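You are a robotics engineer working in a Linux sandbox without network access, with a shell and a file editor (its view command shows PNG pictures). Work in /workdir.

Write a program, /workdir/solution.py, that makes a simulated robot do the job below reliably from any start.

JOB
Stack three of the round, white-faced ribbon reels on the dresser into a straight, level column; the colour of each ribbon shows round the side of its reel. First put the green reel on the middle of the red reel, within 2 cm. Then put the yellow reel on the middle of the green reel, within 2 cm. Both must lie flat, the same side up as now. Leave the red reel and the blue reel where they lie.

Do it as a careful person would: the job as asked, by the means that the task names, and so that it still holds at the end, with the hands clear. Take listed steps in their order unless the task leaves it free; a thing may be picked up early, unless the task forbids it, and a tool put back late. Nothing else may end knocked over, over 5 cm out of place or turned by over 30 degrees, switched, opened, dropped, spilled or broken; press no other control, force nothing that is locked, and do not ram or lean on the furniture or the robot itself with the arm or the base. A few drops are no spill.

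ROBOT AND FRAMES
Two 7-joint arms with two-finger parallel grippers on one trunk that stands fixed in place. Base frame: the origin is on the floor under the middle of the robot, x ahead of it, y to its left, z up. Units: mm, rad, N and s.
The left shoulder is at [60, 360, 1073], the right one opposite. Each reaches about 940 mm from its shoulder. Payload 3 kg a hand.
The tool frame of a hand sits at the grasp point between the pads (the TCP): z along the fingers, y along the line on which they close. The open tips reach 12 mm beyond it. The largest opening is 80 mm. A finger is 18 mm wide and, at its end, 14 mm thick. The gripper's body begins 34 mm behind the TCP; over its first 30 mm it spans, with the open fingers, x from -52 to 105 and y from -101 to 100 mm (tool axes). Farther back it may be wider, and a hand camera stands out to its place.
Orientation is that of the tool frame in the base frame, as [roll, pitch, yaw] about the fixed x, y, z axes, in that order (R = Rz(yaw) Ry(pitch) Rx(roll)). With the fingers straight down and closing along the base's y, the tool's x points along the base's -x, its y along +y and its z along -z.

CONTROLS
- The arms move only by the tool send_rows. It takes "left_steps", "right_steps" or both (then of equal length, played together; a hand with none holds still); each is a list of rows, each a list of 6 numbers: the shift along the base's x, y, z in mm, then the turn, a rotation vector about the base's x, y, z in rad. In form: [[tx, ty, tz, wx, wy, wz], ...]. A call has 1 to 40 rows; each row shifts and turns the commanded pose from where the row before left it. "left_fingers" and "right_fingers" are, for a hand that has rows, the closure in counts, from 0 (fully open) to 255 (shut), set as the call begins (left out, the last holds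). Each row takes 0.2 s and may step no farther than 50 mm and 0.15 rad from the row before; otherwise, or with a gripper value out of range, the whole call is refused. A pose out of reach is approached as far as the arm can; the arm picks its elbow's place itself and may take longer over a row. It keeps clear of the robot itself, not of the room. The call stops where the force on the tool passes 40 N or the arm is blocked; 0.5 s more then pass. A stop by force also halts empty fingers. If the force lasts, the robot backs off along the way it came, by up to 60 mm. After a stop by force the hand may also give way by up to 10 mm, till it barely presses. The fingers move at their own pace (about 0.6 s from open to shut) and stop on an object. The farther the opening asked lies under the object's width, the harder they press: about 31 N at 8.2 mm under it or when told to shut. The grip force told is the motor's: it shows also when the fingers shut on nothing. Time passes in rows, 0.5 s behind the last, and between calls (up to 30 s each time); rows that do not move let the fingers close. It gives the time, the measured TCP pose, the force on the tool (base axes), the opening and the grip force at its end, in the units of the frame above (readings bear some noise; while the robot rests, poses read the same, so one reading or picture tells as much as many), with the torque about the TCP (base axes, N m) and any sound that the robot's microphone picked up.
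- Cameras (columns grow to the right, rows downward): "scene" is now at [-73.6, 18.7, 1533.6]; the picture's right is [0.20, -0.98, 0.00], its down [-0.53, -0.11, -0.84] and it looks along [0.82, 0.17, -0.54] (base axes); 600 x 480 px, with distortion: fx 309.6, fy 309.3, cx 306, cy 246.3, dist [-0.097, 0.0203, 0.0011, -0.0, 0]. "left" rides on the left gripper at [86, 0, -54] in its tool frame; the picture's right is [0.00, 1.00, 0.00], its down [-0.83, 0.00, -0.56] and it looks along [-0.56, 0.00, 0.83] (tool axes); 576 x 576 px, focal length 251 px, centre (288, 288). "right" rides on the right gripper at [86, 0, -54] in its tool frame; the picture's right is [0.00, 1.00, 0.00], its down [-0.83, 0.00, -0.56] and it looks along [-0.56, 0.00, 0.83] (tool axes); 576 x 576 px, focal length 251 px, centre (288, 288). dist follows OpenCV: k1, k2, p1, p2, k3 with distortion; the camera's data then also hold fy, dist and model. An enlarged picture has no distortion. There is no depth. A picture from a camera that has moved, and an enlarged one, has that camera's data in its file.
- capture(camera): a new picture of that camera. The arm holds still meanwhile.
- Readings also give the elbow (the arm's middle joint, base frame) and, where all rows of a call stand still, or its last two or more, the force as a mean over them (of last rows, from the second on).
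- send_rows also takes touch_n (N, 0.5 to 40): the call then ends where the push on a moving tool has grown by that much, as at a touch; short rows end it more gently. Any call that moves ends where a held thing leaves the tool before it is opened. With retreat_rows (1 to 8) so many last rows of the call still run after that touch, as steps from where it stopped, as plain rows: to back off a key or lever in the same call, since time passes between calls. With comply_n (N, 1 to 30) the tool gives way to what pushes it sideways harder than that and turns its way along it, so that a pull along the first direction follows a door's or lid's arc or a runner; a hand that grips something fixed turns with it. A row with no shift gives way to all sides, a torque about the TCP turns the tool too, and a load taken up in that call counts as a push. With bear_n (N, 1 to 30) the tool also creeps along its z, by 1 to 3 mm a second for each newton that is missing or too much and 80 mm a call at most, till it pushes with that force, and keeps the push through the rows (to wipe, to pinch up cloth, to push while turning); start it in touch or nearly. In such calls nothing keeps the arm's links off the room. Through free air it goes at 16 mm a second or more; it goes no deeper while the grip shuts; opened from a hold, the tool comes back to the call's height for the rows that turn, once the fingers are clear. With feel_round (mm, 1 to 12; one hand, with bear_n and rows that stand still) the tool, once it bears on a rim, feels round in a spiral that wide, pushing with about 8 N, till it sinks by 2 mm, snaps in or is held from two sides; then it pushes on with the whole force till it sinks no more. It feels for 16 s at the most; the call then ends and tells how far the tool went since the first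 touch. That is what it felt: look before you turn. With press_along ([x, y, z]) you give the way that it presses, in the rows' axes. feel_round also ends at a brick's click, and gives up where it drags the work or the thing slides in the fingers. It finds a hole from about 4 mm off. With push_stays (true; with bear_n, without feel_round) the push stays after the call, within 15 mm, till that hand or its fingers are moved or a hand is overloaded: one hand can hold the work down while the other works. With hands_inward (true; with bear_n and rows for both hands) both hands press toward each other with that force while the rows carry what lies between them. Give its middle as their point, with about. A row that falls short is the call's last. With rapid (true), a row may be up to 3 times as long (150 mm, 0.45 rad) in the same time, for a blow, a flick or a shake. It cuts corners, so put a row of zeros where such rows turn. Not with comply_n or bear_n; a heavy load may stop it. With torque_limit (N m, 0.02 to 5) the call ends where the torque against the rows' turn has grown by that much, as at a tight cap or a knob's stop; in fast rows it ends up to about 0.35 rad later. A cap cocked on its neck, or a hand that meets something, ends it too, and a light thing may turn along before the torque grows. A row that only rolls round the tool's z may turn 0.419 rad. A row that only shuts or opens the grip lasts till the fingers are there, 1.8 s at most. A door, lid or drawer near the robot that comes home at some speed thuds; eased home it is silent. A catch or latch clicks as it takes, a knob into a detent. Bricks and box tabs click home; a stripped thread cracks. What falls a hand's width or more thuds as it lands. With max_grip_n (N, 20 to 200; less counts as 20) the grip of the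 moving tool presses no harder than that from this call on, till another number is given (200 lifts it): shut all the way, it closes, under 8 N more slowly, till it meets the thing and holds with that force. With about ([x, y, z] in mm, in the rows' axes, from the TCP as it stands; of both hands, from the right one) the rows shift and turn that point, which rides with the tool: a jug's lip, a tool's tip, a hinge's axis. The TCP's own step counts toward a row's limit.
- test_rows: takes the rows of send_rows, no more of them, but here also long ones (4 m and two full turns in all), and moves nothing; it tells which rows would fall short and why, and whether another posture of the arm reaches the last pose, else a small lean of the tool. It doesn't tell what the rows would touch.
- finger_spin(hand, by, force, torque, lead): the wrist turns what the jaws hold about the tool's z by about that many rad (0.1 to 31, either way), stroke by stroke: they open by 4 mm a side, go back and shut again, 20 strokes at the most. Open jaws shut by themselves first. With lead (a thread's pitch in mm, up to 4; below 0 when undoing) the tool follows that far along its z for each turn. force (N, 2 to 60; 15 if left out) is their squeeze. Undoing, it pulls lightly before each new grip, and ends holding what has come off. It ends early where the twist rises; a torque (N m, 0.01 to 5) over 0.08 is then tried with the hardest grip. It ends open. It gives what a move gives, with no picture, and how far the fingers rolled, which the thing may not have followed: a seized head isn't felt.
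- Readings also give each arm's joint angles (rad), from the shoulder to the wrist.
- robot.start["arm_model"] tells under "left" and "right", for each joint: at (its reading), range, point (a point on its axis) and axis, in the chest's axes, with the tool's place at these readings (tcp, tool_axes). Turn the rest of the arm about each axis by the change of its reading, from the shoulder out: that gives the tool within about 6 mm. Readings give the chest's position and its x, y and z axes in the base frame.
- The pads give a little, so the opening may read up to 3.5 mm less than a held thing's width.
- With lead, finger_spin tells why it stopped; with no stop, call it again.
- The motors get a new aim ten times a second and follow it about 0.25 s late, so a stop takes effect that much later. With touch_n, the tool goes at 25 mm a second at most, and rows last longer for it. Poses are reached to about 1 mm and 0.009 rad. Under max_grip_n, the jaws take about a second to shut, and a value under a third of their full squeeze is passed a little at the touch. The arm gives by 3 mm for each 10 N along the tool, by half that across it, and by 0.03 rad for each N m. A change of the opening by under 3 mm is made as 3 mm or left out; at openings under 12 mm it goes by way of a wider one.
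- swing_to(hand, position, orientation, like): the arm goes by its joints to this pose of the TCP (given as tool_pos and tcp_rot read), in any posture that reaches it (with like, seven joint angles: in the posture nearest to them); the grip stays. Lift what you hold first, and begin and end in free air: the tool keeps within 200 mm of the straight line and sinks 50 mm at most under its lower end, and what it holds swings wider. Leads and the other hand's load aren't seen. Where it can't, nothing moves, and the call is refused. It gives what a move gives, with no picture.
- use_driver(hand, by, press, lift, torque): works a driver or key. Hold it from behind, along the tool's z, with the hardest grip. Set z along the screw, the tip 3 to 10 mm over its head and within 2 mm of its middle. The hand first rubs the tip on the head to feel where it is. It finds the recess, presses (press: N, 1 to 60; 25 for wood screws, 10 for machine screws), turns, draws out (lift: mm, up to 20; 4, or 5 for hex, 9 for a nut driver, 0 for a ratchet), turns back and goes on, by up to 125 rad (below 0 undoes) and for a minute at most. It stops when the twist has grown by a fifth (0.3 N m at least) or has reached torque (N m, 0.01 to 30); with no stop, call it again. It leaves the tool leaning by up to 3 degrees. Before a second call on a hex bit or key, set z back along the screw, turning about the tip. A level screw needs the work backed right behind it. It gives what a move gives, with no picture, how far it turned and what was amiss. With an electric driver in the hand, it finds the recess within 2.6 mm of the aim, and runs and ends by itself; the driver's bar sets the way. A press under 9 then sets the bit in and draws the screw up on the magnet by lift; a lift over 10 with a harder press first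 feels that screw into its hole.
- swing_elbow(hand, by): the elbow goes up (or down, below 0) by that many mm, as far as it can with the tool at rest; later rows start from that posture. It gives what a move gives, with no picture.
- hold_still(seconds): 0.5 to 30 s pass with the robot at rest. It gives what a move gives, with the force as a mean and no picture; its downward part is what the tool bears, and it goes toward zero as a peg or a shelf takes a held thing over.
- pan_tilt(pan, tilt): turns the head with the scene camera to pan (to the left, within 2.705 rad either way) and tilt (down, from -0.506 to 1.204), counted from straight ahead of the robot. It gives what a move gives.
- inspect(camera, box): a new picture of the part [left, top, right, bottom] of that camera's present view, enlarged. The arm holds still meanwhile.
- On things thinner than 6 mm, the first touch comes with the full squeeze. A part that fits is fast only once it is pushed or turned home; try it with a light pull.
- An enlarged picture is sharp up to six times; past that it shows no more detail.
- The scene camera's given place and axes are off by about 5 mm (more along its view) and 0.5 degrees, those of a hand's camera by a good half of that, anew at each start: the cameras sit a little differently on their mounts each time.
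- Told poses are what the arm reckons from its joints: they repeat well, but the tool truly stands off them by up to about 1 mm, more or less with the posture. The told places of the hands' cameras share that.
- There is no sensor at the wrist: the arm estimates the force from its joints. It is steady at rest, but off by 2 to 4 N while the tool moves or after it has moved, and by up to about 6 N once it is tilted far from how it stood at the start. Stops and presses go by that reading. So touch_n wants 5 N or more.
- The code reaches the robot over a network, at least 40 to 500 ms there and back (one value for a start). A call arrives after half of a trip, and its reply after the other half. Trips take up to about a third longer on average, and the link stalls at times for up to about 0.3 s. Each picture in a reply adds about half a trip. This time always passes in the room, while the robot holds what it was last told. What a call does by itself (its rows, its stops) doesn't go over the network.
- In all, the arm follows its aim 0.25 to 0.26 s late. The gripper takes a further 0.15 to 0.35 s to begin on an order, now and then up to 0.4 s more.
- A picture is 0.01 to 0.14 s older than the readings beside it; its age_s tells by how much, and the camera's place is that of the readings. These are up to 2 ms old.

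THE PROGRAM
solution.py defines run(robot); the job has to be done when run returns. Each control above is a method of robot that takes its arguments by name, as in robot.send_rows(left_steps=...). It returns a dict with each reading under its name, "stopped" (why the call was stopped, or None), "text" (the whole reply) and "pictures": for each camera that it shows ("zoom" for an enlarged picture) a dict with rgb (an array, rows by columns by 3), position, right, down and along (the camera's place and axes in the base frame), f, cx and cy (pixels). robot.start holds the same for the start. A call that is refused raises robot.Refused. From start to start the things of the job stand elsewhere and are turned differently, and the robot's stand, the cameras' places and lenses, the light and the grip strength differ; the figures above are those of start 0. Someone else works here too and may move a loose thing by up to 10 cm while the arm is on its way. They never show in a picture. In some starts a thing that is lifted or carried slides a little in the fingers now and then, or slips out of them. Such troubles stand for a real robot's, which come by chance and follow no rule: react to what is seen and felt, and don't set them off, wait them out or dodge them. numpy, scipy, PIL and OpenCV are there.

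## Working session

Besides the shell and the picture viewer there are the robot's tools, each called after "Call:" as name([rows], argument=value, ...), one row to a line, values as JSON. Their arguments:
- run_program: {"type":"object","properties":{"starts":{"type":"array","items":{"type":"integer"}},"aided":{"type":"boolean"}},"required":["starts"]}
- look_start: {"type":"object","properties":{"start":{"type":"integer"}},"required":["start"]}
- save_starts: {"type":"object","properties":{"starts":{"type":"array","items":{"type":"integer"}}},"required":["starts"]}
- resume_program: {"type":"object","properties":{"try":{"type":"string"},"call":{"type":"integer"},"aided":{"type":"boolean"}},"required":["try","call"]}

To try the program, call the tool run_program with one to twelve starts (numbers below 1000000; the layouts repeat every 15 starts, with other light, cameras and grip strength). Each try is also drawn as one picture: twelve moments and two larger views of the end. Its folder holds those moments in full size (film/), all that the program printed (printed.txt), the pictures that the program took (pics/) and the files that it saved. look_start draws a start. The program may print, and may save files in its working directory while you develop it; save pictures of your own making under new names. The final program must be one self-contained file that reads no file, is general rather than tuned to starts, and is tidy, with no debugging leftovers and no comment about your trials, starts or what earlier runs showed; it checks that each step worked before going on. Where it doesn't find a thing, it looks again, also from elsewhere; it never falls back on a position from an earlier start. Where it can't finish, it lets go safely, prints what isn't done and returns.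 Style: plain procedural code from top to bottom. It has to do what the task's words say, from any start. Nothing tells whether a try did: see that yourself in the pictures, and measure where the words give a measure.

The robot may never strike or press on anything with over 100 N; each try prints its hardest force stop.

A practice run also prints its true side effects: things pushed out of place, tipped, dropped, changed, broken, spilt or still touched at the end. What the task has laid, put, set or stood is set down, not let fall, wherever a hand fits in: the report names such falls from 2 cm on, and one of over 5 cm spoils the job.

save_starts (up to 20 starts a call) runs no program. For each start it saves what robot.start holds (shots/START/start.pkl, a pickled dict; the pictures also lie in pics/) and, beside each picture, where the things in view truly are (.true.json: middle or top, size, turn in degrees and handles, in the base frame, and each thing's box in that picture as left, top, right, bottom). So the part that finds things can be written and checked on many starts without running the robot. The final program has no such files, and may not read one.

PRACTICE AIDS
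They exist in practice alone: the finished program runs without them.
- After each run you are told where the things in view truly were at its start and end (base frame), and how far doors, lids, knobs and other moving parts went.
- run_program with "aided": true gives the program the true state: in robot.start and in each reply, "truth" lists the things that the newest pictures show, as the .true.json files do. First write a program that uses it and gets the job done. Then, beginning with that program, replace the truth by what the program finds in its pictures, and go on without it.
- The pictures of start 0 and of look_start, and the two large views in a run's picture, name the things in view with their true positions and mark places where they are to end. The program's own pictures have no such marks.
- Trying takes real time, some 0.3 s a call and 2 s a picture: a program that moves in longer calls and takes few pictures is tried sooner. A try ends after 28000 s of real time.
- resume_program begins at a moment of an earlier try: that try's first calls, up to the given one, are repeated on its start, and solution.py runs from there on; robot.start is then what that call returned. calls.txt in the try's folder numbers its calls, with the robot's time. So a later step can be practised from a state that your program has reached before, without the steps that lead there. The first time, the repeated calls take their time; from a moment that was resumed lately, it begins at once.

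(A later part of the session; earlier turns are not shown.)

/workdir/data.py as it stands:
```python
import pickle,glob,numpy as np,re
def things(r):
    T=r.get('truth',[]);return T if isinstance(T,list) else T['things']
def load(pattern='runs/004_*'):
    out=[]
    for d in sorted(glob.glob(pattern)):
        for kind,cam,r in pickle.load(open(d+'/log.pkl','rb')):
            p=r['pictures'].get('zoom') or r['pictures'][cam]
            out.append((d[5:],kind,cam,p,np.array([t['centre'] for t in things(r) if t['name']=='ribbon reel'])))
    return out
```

View /workdir/m.png

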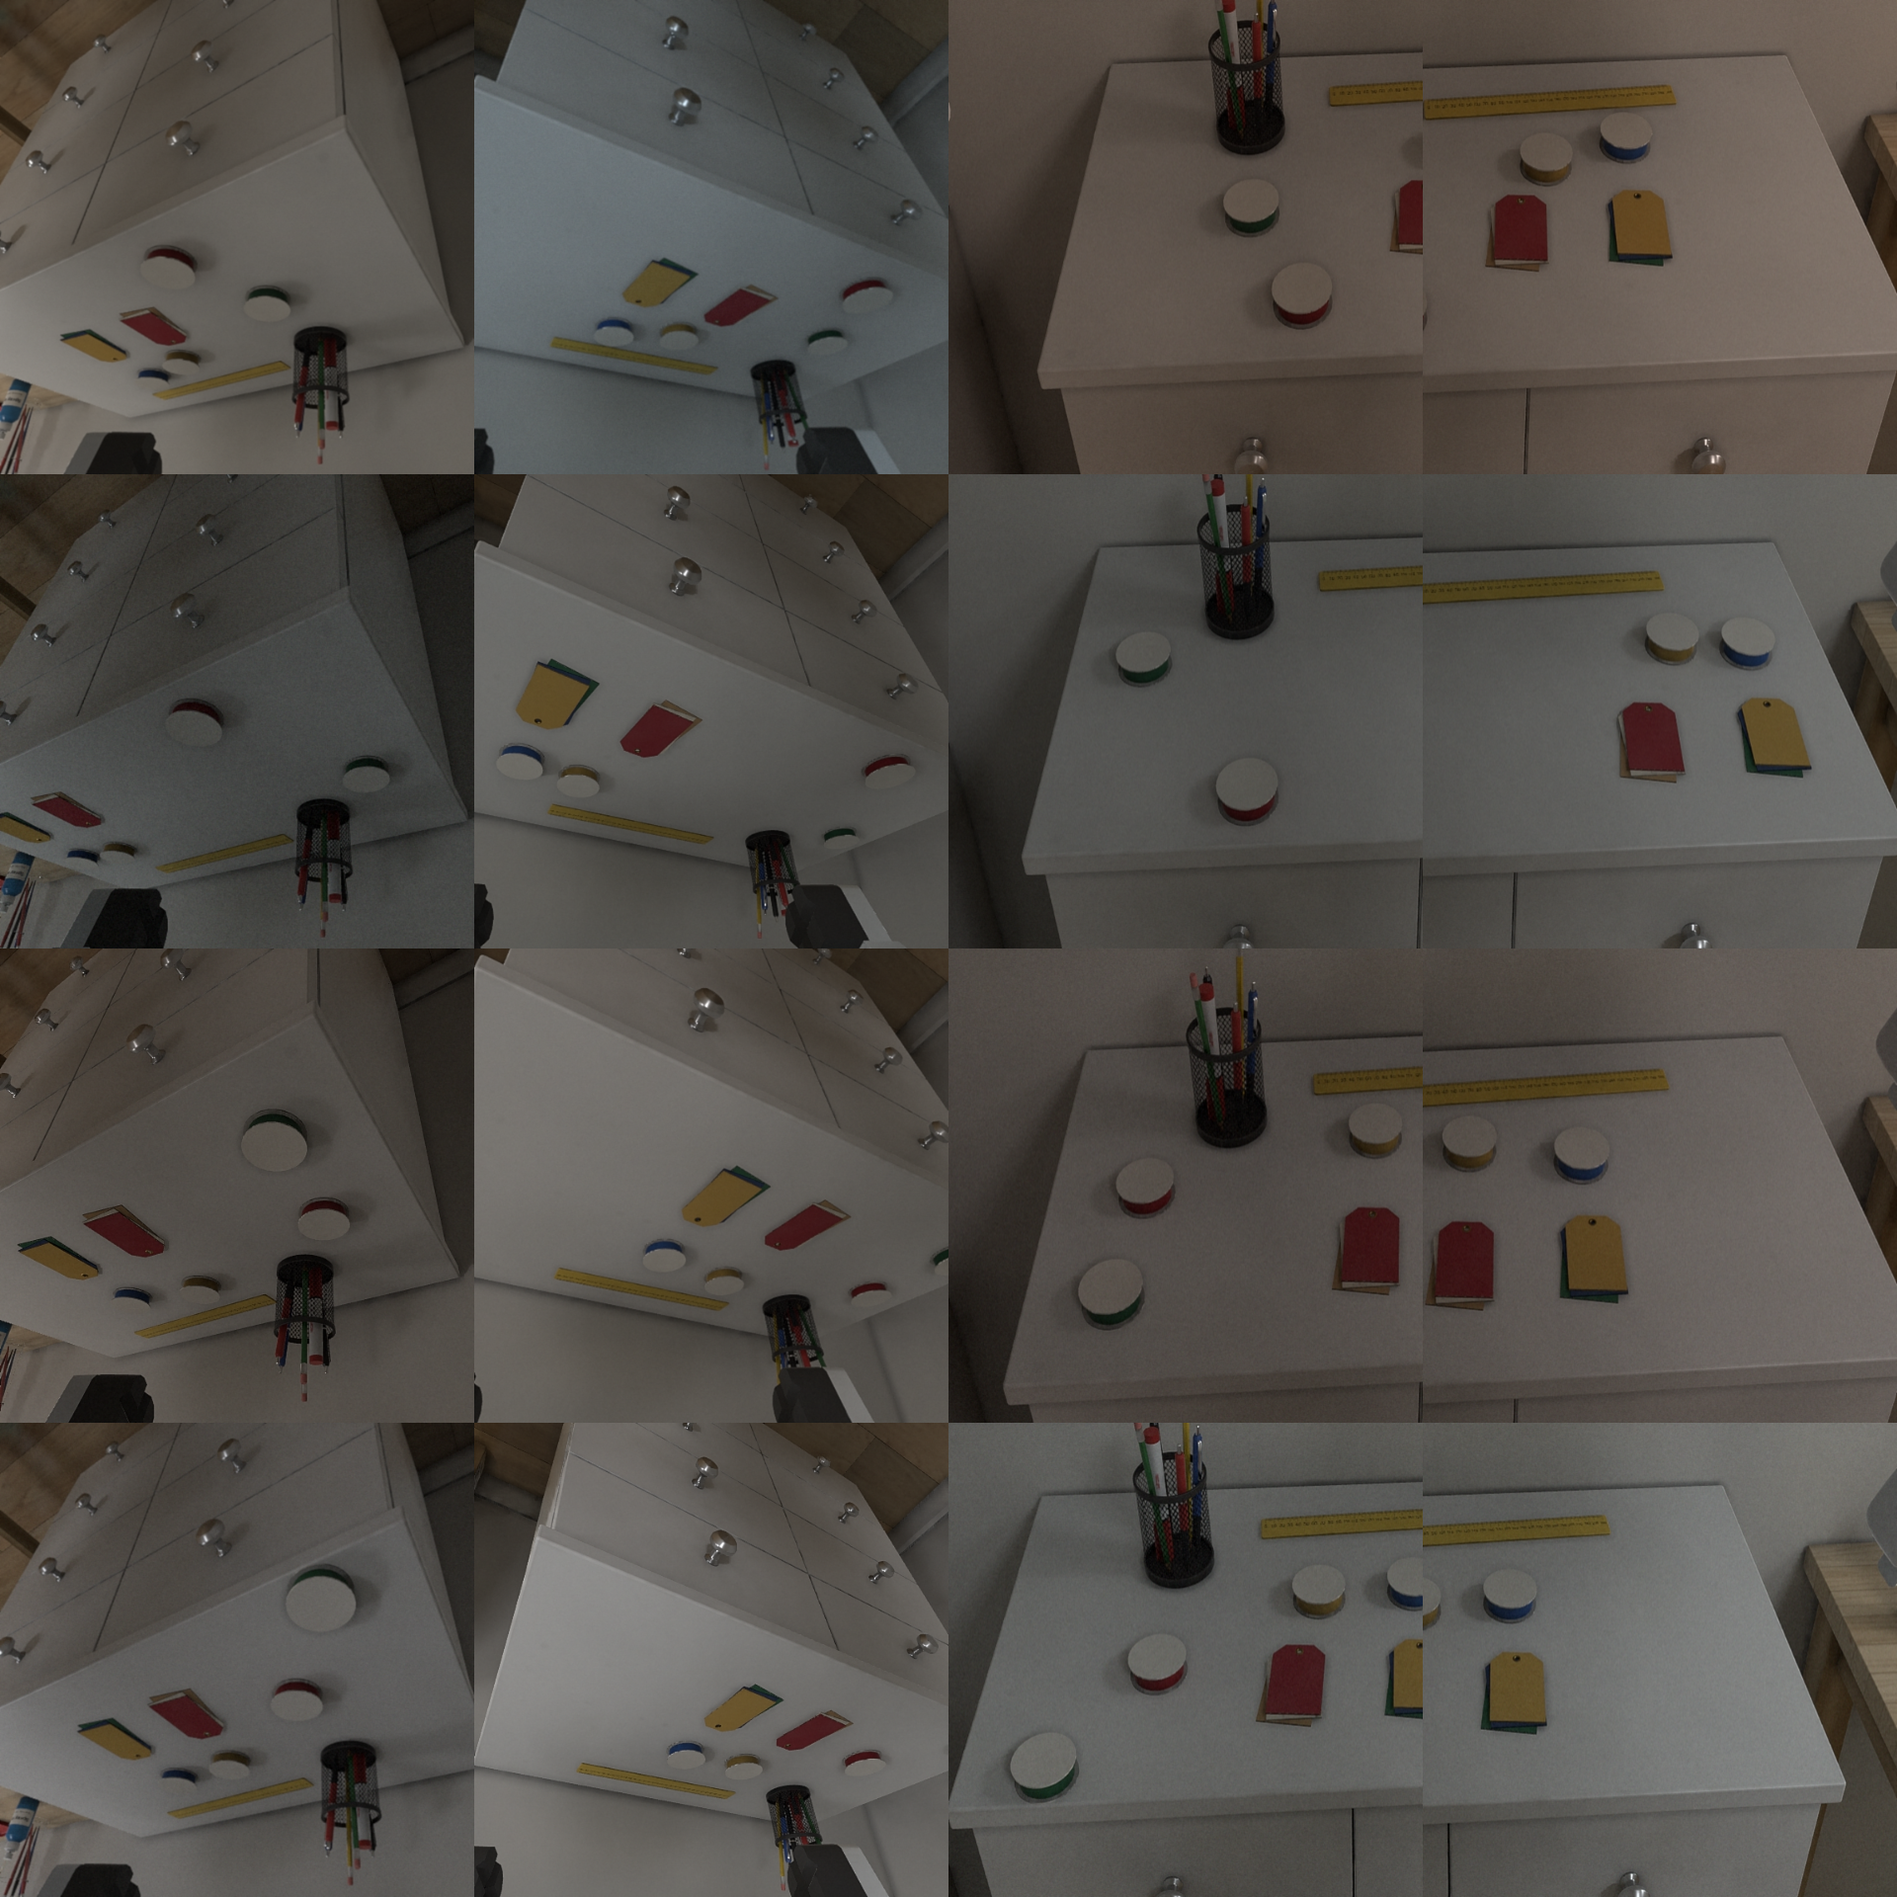

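View /workdir/m2.png

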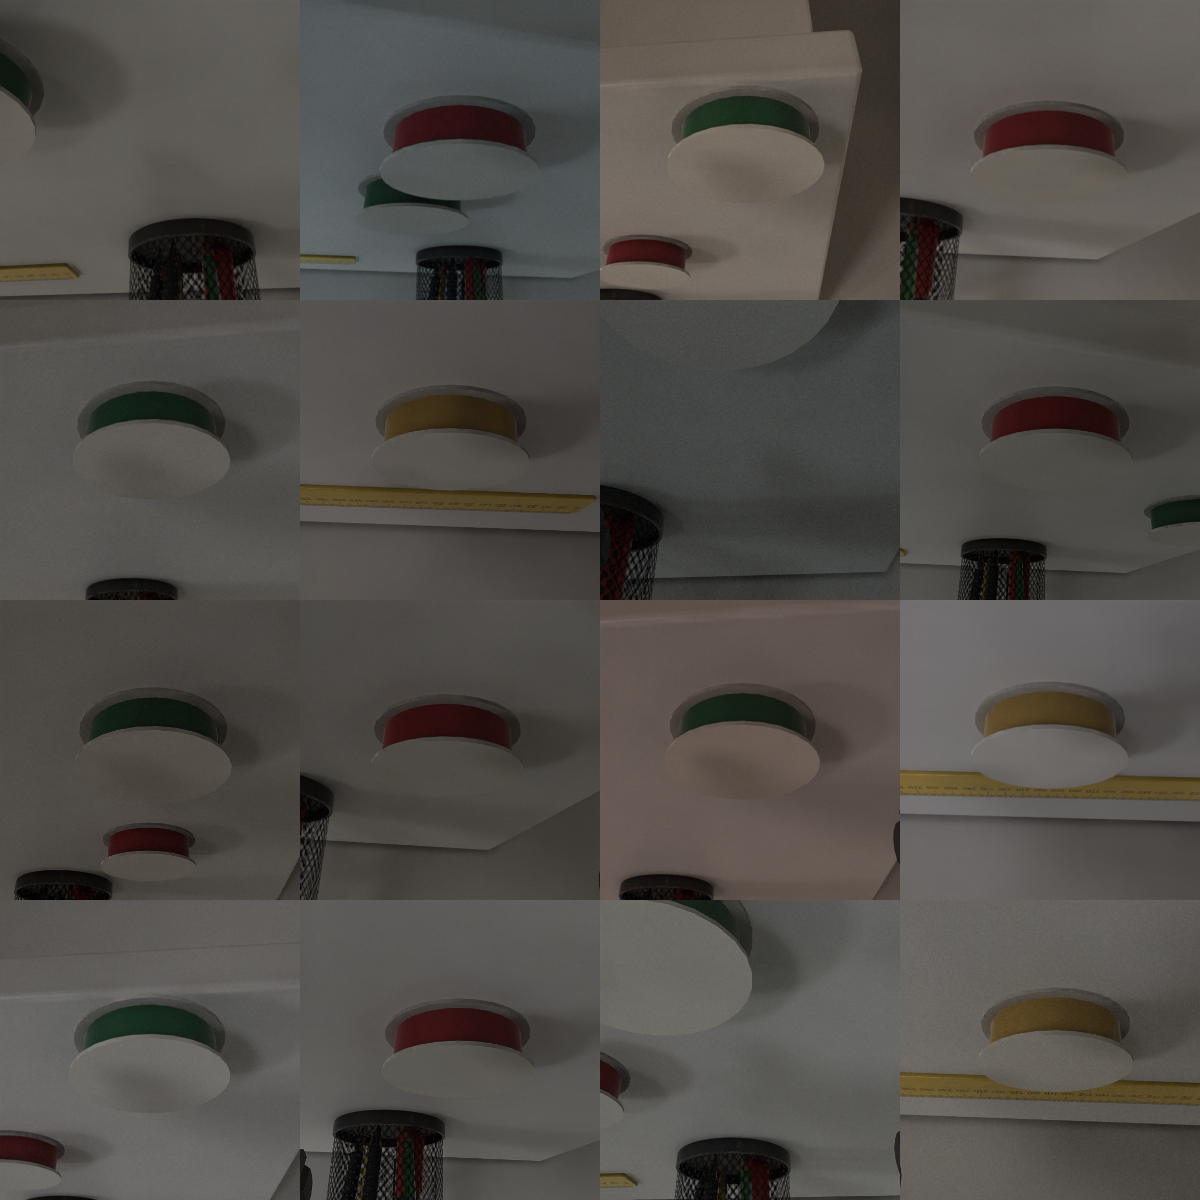

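```bash
cd /workdir; cat > perc.py <<'E'
import cv2
import numpy as np
from scipy.optimize import least_squares
from scipy.special import expit

REEL_RADIUS = 30.0
REEL_HEIGHT = 18.0
RIBBON_RADIUS = 26.0
RIBBON_WIDTH = 15.0
HUES = {"red": (355, 20), "yellow": (42, 18), "green": (145, 45), "blue": (215, 25)}
UP = np.array([0.0, 0.0, 1.0])

def unit(v):
    return v / np.linalg.norm(v, axis=-1, keepdims=True)

def project(picture, points):
    d = np.asarray(points, float) - picture["position"]
    depth = np.maximum(d @ picture["along"], 1.0)
    return (picture["cx"] + picture["f"] * (d @ picture["right"]) / depth,
            picture["cy"] + picture["f"] * (d @ picture["down"]) / depth)

def pixel_rays(picture, cols, rows):
    x = (cols + 0.5 - picture["cx"]) / picture["f"]
    y = (rows + 0.5 - picture["cy"]) / picture["f"]
    return unit(picture["along"] + x[:, None] * picture["right"] + y[:, None] * picture["down"])

def balanced_hsv(picture):
    rgb = cv2.GaussianBlur(picture["rgb"].astype(np.float32), (0, 0), 1.0)
    pixels = rgb[::4, ::4].reshape(-1, 3)
    light = pixels.sum(axis=1)
    white = np.median(pixels[light >= np.median(light)], axis=0)
    return cv2.cvtColor(rgb / np.maximum(white, 1), cv2.COLOR_RGB2HSV)

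def colour_mask(hsv, colour):
    hue, spread = HUES[colour]
    near = np.abs((hsv[..., 0] - hue + 180) % 360 - 180) < spread
    return near & (hsv[..., 1] > 0.3) & (hsv[..., 2] > 0.06)

def ribbon_depth(eye, rays, centre, axis, RR=None, RW=None):
    RR = RR or RIBBON_RADIUS; RW = RW or RIBBON_WIDTH
    offset = eye - centre
    eye_z, ray_z = offset @ axis, rays @ axis
    flat_eye = offset - eye_z * axis
    flat2 = np.maximum(1 - ray_z ** 2, 1e-6)
    nearest = -(rays @ flat_eye) / flat2
    miss2 = np.maximum(flat_eye @ flat_eye - nearest ** 2 * flat2, 0)
    depth = RR - np.sqrt(miss2)
    for radius in (RR, REEL_RADIUS):
        hit = nearest - np.sqrt(np.maximum(radius ** 2 - miss2, 0) / flat2)
        depth = np.minimum(depth, (RW / 2 - np.abs(eye_z + hit * ray_z)) * np.sqrt(flat2))
    return depth

def fit_ribbon(picture, blob, free_axis=False, free_size=False):
    eye = picture["position"]
    rows, cols = np.nonzero(blob)
    rays = pixel_rays(picture, cols, rows)
    middle = unit(rays.mean(axis=0))
    side = unit(np.cross(UP, middle))
    across = rays @ side
    reach = 2 * RIBBON_RADIUS / max(np.ptp(across), 1e-3)
    guess = eye + (reach - 20) * middle + 20 * np.cross(side, UP)
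    pad = 3 + max(np.ptp(cols), np.ptp(rows)) // 8
    step = 1 + int(np.sqrt(len(rows) / 1500))
    rows, cols = np.mgrid[max(rows.min() - pad, 0):min(rows.max() + pad, blob.shape[0]):step,
                          max(cols.min() - pad, 0):min(cols.max() + pad, blob.shape[1]):step].reshape(2, -1)
    rays, seen = pixel_rays(picture, cols, rows), blob[rows, cols]
    def model(x):
        axis = unit(np.array([x[3], x[4], 30.0])) if free_axis else UP
        return ribbon_depth(eye, rays, guess + x[:3], axis, *((26+x[3],15+x[4]) if free_size else ()))
    x = np.zeros(5 if free_axis or free_size else 3)
    for softness in (1.2, 0.3):
        x = least_squares(lambda x: expit(model(x) / softness) - seen, x, max_nfev=25, ftol=1e-4).x
    drawn = model(x) > 0
    match = (drawn & seen).sum() / max((drawn | seen).sum(), 1)
    return guess + x[:3], match, x[3:]

def find(picture, colours=HUES, **k):
    hsv = balanced_hsv(picture)
    out = []
    for colour in colours:
        mask = colour_mask(hsv, colour).astype(np.uint8)
        mask = cv2.morphologyEx(mask, cv2.MORPH_OPEN, np.ones((2, 2), np.uint8), anchor=(0,0)) if 0 else mask
        n, labels, stats, _ = cv2.connectedComponentsWithStats(mask, connectivity=4)
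        for i in range(1, n):
            if stats[i, 4] < 60 or stats[i,2]<18: continue
            c, m, x = fit_ribbon(picture, labels == i, **k)
            out.append((colour, c, m, x, stats[i]))
    return out
E
cat > t1.py <<'E'
from perc import *
from data import *
import time
np.set_printoptions(precision=1,suppress=True)
for name,kind,cam,p,T in load():
    if kind!='nearzoom': continue
    t=time.time();F=find(p,free_size=True);F2=find(p);F3=find(p,free_axis=True)
    for (col,c,m,x,s),g,h in zip(F,F2,F3):
        if m>.85:
            k=np.argmin(np.linalg.norm(T-c,axis=1))
            print(name,cam,col,c-T[k],round(m,2),x+[26,15],'|',g[1]-T[k],round(g[2],2),'|',h[1]-T[k],np.degrees(h[3]/30),round(time.time()-t,2))
E
python3 t1.py
```

```text
004_start1 left green [ 61.8 -34.9 -53.5] 0.95 [21.9 24.3] | [  8.9  -8.9 -10.3] 0.87 | [ 21.8 -16.3 -23.3] [12.2 -1.3] 0.38
004_start1 right red [0.5 3.1 1. ] 0.99 [26.1 14.9] | [0.  2.9 1.2] 0.99 | [-0.1  2.9  1.4] [-0.3  0. ] 0.46
004_start1 right red [ 153.4   77.6 1981.3] 0.9 [   4.1 3956. ] | [1673.5  510.4 -152.4] 0.09 | [1775.1  540.5 -166.8] [ 6.4 -0. ] 0.46
004_start1 right yellow [ 91.6 -42.5  21.7] 0.87 [19.5  6.2] | [573.6 -63.4 -52.1] 0.5 | [-100.5  -35.1   73.7] [-99.9  21.3] 0.46
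004_start10 left red [10.  -5.2 -3.5] 0.97 [26.5 14.9] | [ 6.2 -4.  -2.4] 0.98 | [ 6.4 -4.1 -2.5] [0.4 0.4] 0.18
004_start10 left green [-3.7 -2.6  0.4] 0.92 [22.4 17.1] | [ 13.7  -3.8 -11. ] 0.89 | [ 23.9  -5.5 -22. ] [7.6 1.4] 0.18
004_start10 right red [ 6.   0.9 -0.1] 0.99 [26.7 15. ] | [ 2.2 -0.1  1.7] 0.99 | [ 2.5 -0.1  1.3] [0.4 0.2] 0.28
004_start10 right red [ 26.1 -43.3  39.6] 0.85 [ 3.3 31.4] | [837.  -69.1 -91.6] 0.08 | [ 970.3  -72.8 -117.1] [9.1 2.6] 0.28
004_start12 left red [1575.3   48.5 -334.5] 0.91 [36.4 32.6] | [ 881.9  123.9 -181.8] 0.71 | [ 924.5  120.1 -196. ] [11.2 -5.6] 0.15
004_start12 left green [-3.4  0.4 -1. ] 0.93 [23.3 16.3] | [ 10.8  -1.1 -10.5] 0.92 | [ 17.8  -2.3 -17.9] [4.7 0.9] 0.15
004_start12 right yellow [ 2.3  0.2 -3.9] 0.98 [26.6 15. ] | [-1.3 -0.3 -2. ] 0.98 | [-0.8 -0.3 -2.5] [0.5 0.4] 0.25
004_start13 right red [ 1.9  2.4 -3.7] 0.98 [26.2 15.1] | [ 0.7  2.1 -3.1] 0.98 | [ 1.3  2.2 -3.8] [0.9 0. ] 0.41
004_start13 right green [211.5 135.9 -66.5] 0.97 [39.  27.7] | [16.  12.9 -7.3] 0.99 | [ 24.3  17.6 -11.4] [2.3 2.6] 0.41
004_start14 left red [11.1  0.  -3.4] 0.98 [26.7 15.1] | [ 3.5  0.9 -0.9] 0.99 | [ 4.1  0.9 -1.4] [ 0.6 -0.1] 0.24
004_start14 left red [ 27.2 -46.   20.5] 0.87 [ 6.8 14.3] | [ 693.3 -223.4 -128.5] 0.49 | [ 730.9 -230.5 -143. ] [  7.4 -19.9] 0.25
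004_start14 left green [ 1.3 -0.  -1.5] 0.94 [23.8 16.4] | [11.2 -1.1 -7.8] 0.91 | [ 17.7  -2.2 -15. ] [5.5 0.8] 0.25
004_start14 right red [ 8.3  0.2 -3.3] 0.99 [26.7 14.9] | [ 4.6 -0.8 -1.4] 0.99 | [ 5.  -0.7 -1.8] [0.4 0.2] 0.1
004_start3 left red [137.7 -52.2  26.9] 0.87 [ 6.1 12.6] | [ 880.5 -222.5 -133.2] 0.59 | [ 918.8 -229.8 -147.3] [  8.3 -16.3] 0.15
004_start3 left green [ 0.9 -4.  -3.9] 0.93 [22.7 16.9] | [ 18.   -5.7 -15. ] 0.9 | [ 27.9  -7.4 -25.6] [7.3 1.1] 0.15
004_start3 right yellow [ 0.3 -1.1 -3.7] 0.99 [26.1 14.9] | [-0.3 -1.2 -3.4] 0.99 | [-0.2 -1.2 -3.6] [0.1 0.4] 0.22
004_start6 left red [ 75.1 -30.1 -19.4] 0.97 [30.6 17.4] | [ 8.6 -4.9  2.1] 0.98 | [15.5 -7.2 -1.2] [ 1.6 -1.6] 0.18
004_start6 left green [-3.9 -0.6  5.1] 0.95 [23.2 16.3] | [11.2 -1.9 -4.4] 0.92 | [ 17.1  -2.7 -10.9] [5.1 0.8] 0.18
004_start6 right red [ 7.6  4.8 -2.6] 0.99 [26.3 15.1] | [ 5.6  4.2 -1.6] 0.98 | [ 6.3  4.3 -2.4] [0.7 0.6] 0.27
004_start8 left red [ 169.9   64.2 -148.1] 0.94 [35.9 37.3] | [-118.9  209.    -2.3] 0.96 | [-109.9  204.5   -8.3] [ 3.2 -2. ] 0.46
004_start8 left red [13.7 87.6 41.5] 0.88 [ 3.7 24.7] | [ 765.7   22.7 -153.7] 0.16 | [ 734.6   24.9 -145.4] [18.5 91.1] 0.46
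004_start8 left yellow [41.1 12.2 34.6] 0.86 [ 9.9 10. ] | [ 388.4 -135.3  -51.6] 0.84 | [175.  -49.9  14.2] [-17.8  29.1] 0.46
004_start8 right yellow [ 0.2  1.2 -1.9] 0.99 [25.9 15.1] | [ 0.2  1.2 -1.9] 0.99 | [ 1.1  1.3 -2.9] [ 1.2 -0.1] 0.27
```

```bash
cd /workdir; cat > t2.py <<'E'
from perc import *
from data import *
rows=[]
for name,kind,cam,p,T in load():
    if kind!='nearzoom' or cam!='left' or name[9:] not in('10','12','3','14'): continue
    hsv=balanced_hsv(p);m=colour_mask(hsv,'green')
    s=np.s_[130:330,110:470]
    a=np.clip(p['rgb'][...,::-1]*2.2,0,255).astype('u1')[s]
    sat=cv2.cvtColor(np.clip(hsv[...,1]*400,0,255).astype('u1'),8)[s]
    hue=cv2.applyColorMap((hsv[...,0]/360*255).astype('u1'),cv2.COLORMAP_HSV)[s]
    rows.append(np.hstack([a,sat,hue,cv2.cvtColor(m.astype('u1')*255,8)[s]]))
cv2.imwrite('m.png',np.vstack(rows))
E
python3 t2.py
```

```text
(no output)
```

View /workdir/m.png

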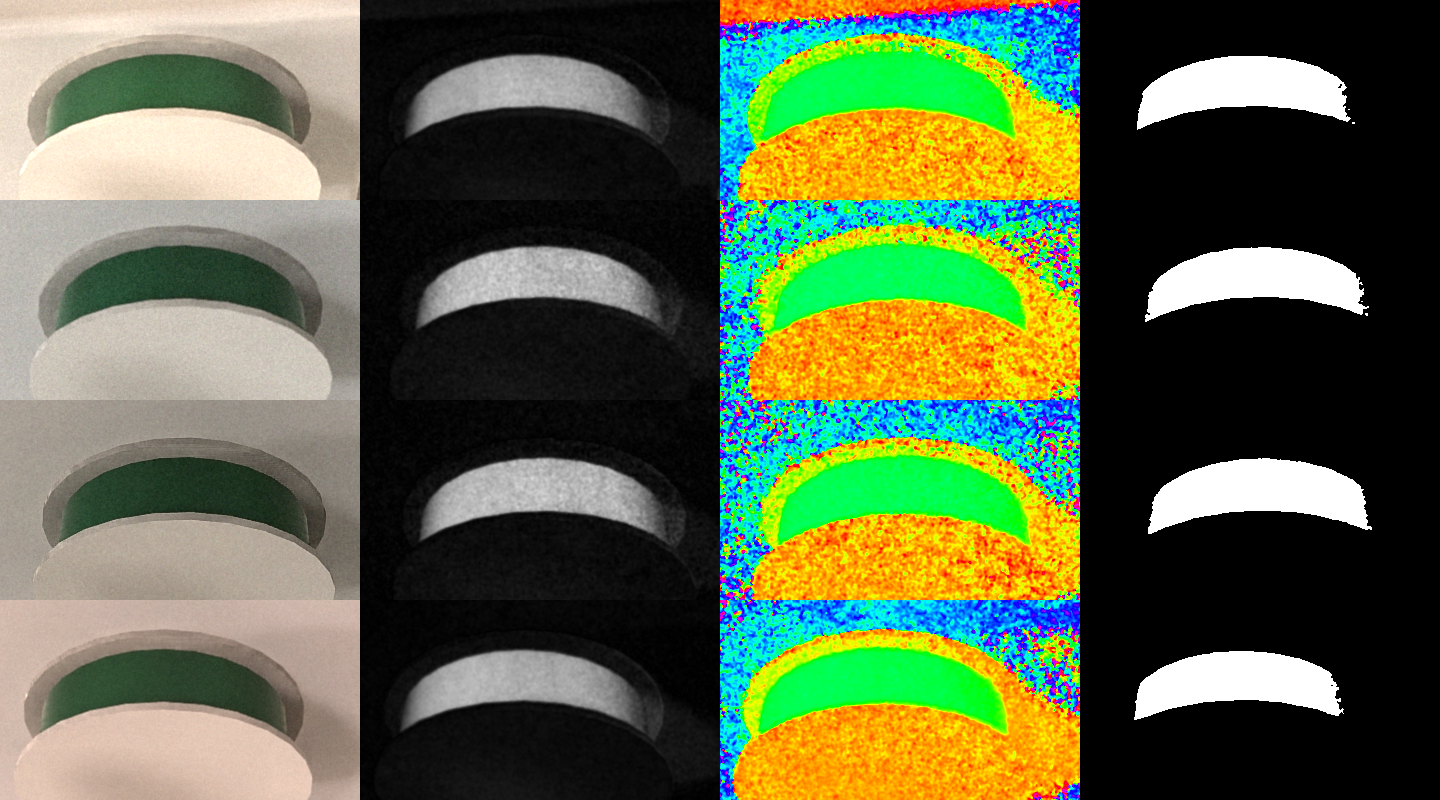

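```bash
cd /workdir; python3 - <<'E'
s=open('perc.py').read()
s=s.replace('HUES = {"red": (355, 20), "yellow": (42, 18), "green": (145, 45), "blue": (215, 25)}','HUES = {"red": (355, 20, .3), "yellow": (42, 18, .3), "green": (140, 40, .15), "blue": (215, 25, .3)}')
s=s.replace('hue, spread = HUES','hue, spread, pale = HUES').replace('hsv[..., 1] > 0.3','hsv[..., 1] > pale')
open('perc.py','w').write(s)
E
cat > t1.py <<'E'
from perc import *
import perc
from data import *
np.set_printoptions(precision=1,suppress=True)
D=load()
for col,ths in (('green',(.08,.1,.12,.15,.2)),('red',(.2,.25,.3,.4)),('yellow',(.2,.25,.3,.4))):
  for th in ths:
    HUES[col]=HUES[col][:2]+(th,)
    for kinds,cams in ((('nearzoom',),('left','right')),(('zoom',),('scene',)),(('zoom',),('left','right'))):
        E=[]
        for name,kind,cam,p,T in D:
            if kind not in kinds or cam not in cams: continue
            for _,c,m,x,s in find(p,[col]):
                d=T-p['position'];ang=np.linalg.norm(np.cross(d,unit(c-p['position'])),axis=1);k=ang.argmin()
                if ang[k]<15 and m>.7 and (kind!='nearzoom' or s[2]>180): E.append(((c-T[k])@unit(d[k]),ang[k],m))
        E=np.array(E);print(col,th,kinds[0],cams[0],len(E),'range %.1f +- %.1f lat %.1f  iou %.2f min %.2f'%(np.median(E[:,0]),E[:,0].std(),E[:,1].mean(),np.median(E[:,2]),E[:,2].min()))
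E
python3 t1.py
```

```text
green 0.08 nearzoom left 5 range -0.8 +- 2.2 lat 2.3  iou 0.98 min 0.98
green 0.08 zoom scene 7 range -18.2 +- 9.2 lat 8.3  iou 0.92 min 0.91
green 0.08 zoom left 13 range 7.7 +- 10.3 lat 3.4  iou 0.93 min 0.82
green 0.1 nearzoom left 5 range 0.3 +- 2.0 lat 2.3  iou 0.98 min 0.98
green 0.1 zoom scene 7 range -4.8 +- 13.2 lat 8.5  iou 0.94 min 0.92
green 0.1 zoom left 13 range 19.1 +- 14.3 lat 3.5  iou 0.93 min 0.79
green 0.12 nearzoom left 5 range 1.4 +- 2.0 lat 2.3  iou 0.98 min 0.97
green 0.12 zoom scene 7 range 14.7 +- 11.9 lat 8.6  iou 0.95 min 0.94
green 0.12 zoom left 13 range 28.7 +- 18.9 lat 3.7  iou 0.93 min 0.79
green 0.15 nearzoom left 5 range 3.4 +- 2.0 lat 2.4  iou 0.97 min 0.96
green 0.15 zoom scene 7 range 33.6 +- 12.5 lat 8.8  iou 0.93 min 0.92
green 0.15 zoom left 13 range 50.3 +- 26.8 lat 3.8  iou 0.88 min 0.77
green 0.2 nearzoom left 5 range 6.3 +- 2.7 lat 2.5  iou 0.96 min 0.94
green 0.2 zoom scene 7 range 62.8 +- 13.1 lat 9.0  iou 0.90 min 0.88
green 0.2 zoom left 12 range 80.6 +- 28.2 lat 4.5  iou 0.83 min 0.73
red 0.2 nearzoom left 5 range -0.5 +- 2.4 lat 2.7  iou 0.99 min 0.99
red 0.2 zoom scene 8 range -32.2 +- 7.0 lat 8.5  iou 0.94 min 0.93
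red 0.2 zoom left 16 range -1.7 +- 7.8 lat 3.3  iou 0.96 min 0.93
red 0.25 nearzoom left 5 range 0.6 +- 2.3 lat 2.7  iou 0.99 min 0.99
red 0.25 zoom scene 8 range -11.8 +- 7.5 lat 8.7  iou 0.96 min 0.95
red 0.25 zoom left 16 range 16.5 +- 12.1 lat 3.4  iou 0.94 min 0.91
red 0.3 nearzoom left 5 range 2.3 +- 2.3 lat 2.6  iou 0.99 min 0.98
red 0.3 zoom scene 8 range 12.5 +- 8.5 lat 8.9  iou 0.96 min 0.93
red 0.3 zoom left 16 range 29.2 +- 16.6 lat 3.5  iou 0.92 min 0.87
red 0.4 nearzoom left 5 range 4.8 +- 2.2 lat 2.6  iou 0.98 min 0.97
red 0.4 zoom scene 8 range 51.5 +- 9.8 lat 9.1  iou 0.91 min 0.89
red 0.4 zoom left 16 range 57.9 +- 28.9 lat 3.7  iou 0.88 min 0.82
yellow 0.2 nearzoom left 3 range -2.1 +- 1.2 lat 2.4  iou 0.99 min 0.99
yellow 0.2 zoom scene 10 range -60.1 +- 12.5 lat 9.0  iou 0.94 min 0.93
yellow 0.2 zoom left 16 range -6.8 +- 11.2 lat 3.7  iou 0.94 min 0.93
yellow 0.25 nearzoom left 3 range -1.0 +- 0.6 lat 2.5  iou 0.99 min 0.99
yellow 0.25 zoom scene 10 range -23.5 +- 11.4 lat 9.3  iou 0.95 min 0.94
yellow 0.25 zoom left 16 range 22.2 +- 11.9 lat 3.8  iou 0.94 min 0.90
yellow 0.3 nearzoom left 3 range 1.0 +- 0.7 lat 2.6  iou 0.99 min 0.98
yellow 0.3 zoom scene 10 range 7.9 +- 10.6 lat 9.5  iou 0.95 min 0.94
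yellow 0.3 zoom left 16 range 46.7 +- 18.6 lat 3.8  iou 0.91 min 0.87
yellow 0.4 nearzoom left 3 range 5.2 +- 1.2 lat 2.9  iou 0.98 min 0.97
yellow 0.4 zoom scene 10 range 78.3 +- 13.2 lat 9.9  iou 0.90 min 0.87
yellow 0.4 zoom left 16 range 110.2 +- 30.4 lat 4.2  iou 0.84 min 0.78
```

```bash
cd /workdir; cat > t3.py <<'E'
from perc import *
from data import *
import pickle
s=pickle.load(open('shots/0/start.pkl','rb'))
def hit(p,u,v,z):
    r=pixel_rays(p,np.array([u]),np.array([v]))[0];return np.round(p['position']+r*(z-p['position'][2])/r[2])
L=s['pictures']['left'];R=s['pictures']['right']
print('left wall foot',hit(L,345,60,0),hit(L,330,240,0),'back wall foot',hit(L,300,243,0))
print('top corners',hit(L,244,199,860),hit(L,264,399,860),hit(R,10,238,860),hit(R,290,414,860))
E
python3 t3.py
```

```text
left wall foot [340. 554.   0.] [1028.  566.    0.] back wall foot [1045.  413.    0.]
top corners [598. 292. 860.] [1052.  295.  860.] [ 598. -474.  860.] [1052.  -78.  860.]
```

```bash
cd /workdir; python3 - <<'E'
import cv2,numpy as np,pickle
rows=[];O=[]
for n in range(15):
    for h in('left','right'):
        im=cv2.imread(f'shots/{n}/pics/000_{h}.png');g=cv2.GaussianBlur(im.astype('f4').mean(2),(0,0),.7)
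        w=np.median(g[340:450,200:380]);m=(g<.55*w).astype('u1');m=cv2.morphologyEx(m,cv2.MORPH_OPEN,np.ones((5,5)))
        o=[]
        for u in(165,410):
            _,l=cv2.connectedComponents(m);b=l==l[395,u];r,c=np.nonzero(b)
            o+=[c.max() if u<288 else c.min(),r.min(),b.sum()]
        O.append(o);print(n,h,o[3]-o[0],(o[3]+o[0])/2,o[1],o[4],o[2],o[5])
        rows.append(np.clip(im[340:460,100:480]*(150/w),0,255).astype('u1'))
cv2.imwrite('m.png',np.vstack([np.hstack(rows[i:i+4]) for i in range(0,28,4)]))
E
```

```text
0 left 192 287.0 346 364 2933 2250
0 right 172 270.0 369 366 2891 4583
1 left 188 290.0 367 367 2142 2175
1 right 196 293.0 368 367 2629 2630
2 left 182 285.0 355 353 2087 1981
2 right 201 285.5 368 366 2881 2806
3 left 189 280.5 358 357 2295 2147
3 right 194 285.0 356 355 2461 2476
4 left 148 307.0 338 370 4044 2263
4 right 185 289.5 363 361 2173 2242
5 left 181 281.5 356 279 2387 5239
5 right 94 327.0 0 365 22528 2167
6 left -49 159.5 373 0 2740 38618
6 right 184 293.0 364 363 2175 2284
7 left 140 263.0 361 201 2301 6473
7 right -112 445.0 0 366 62352 2744
8 left 190 279.0 363 362 2433 2327
8 right 192 291.0 358 360 2505 2505
9 left 183 286.5 359 359 2146 2107
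9 right 197 289.5 363 362 2742 2686
10 left 195 285.5 363 362 2462 2378
10 right 196 288.0 372 358 2520 3080
11 left 154 302.0 323 359 4384 2272
11 right 182 287.0 363 363 2158 2058
12 left 193 285.5 354 359 2425 2319
12 right -123 445.5 0 358 57460 2586
13 left 186 293.0 358 357 2098 2212
13 right 172 299.0 356 357 2537 2435
14 left 170 300.0 363 363 3749 2459
14 right 189 282.5 362 361 2358 2335
```

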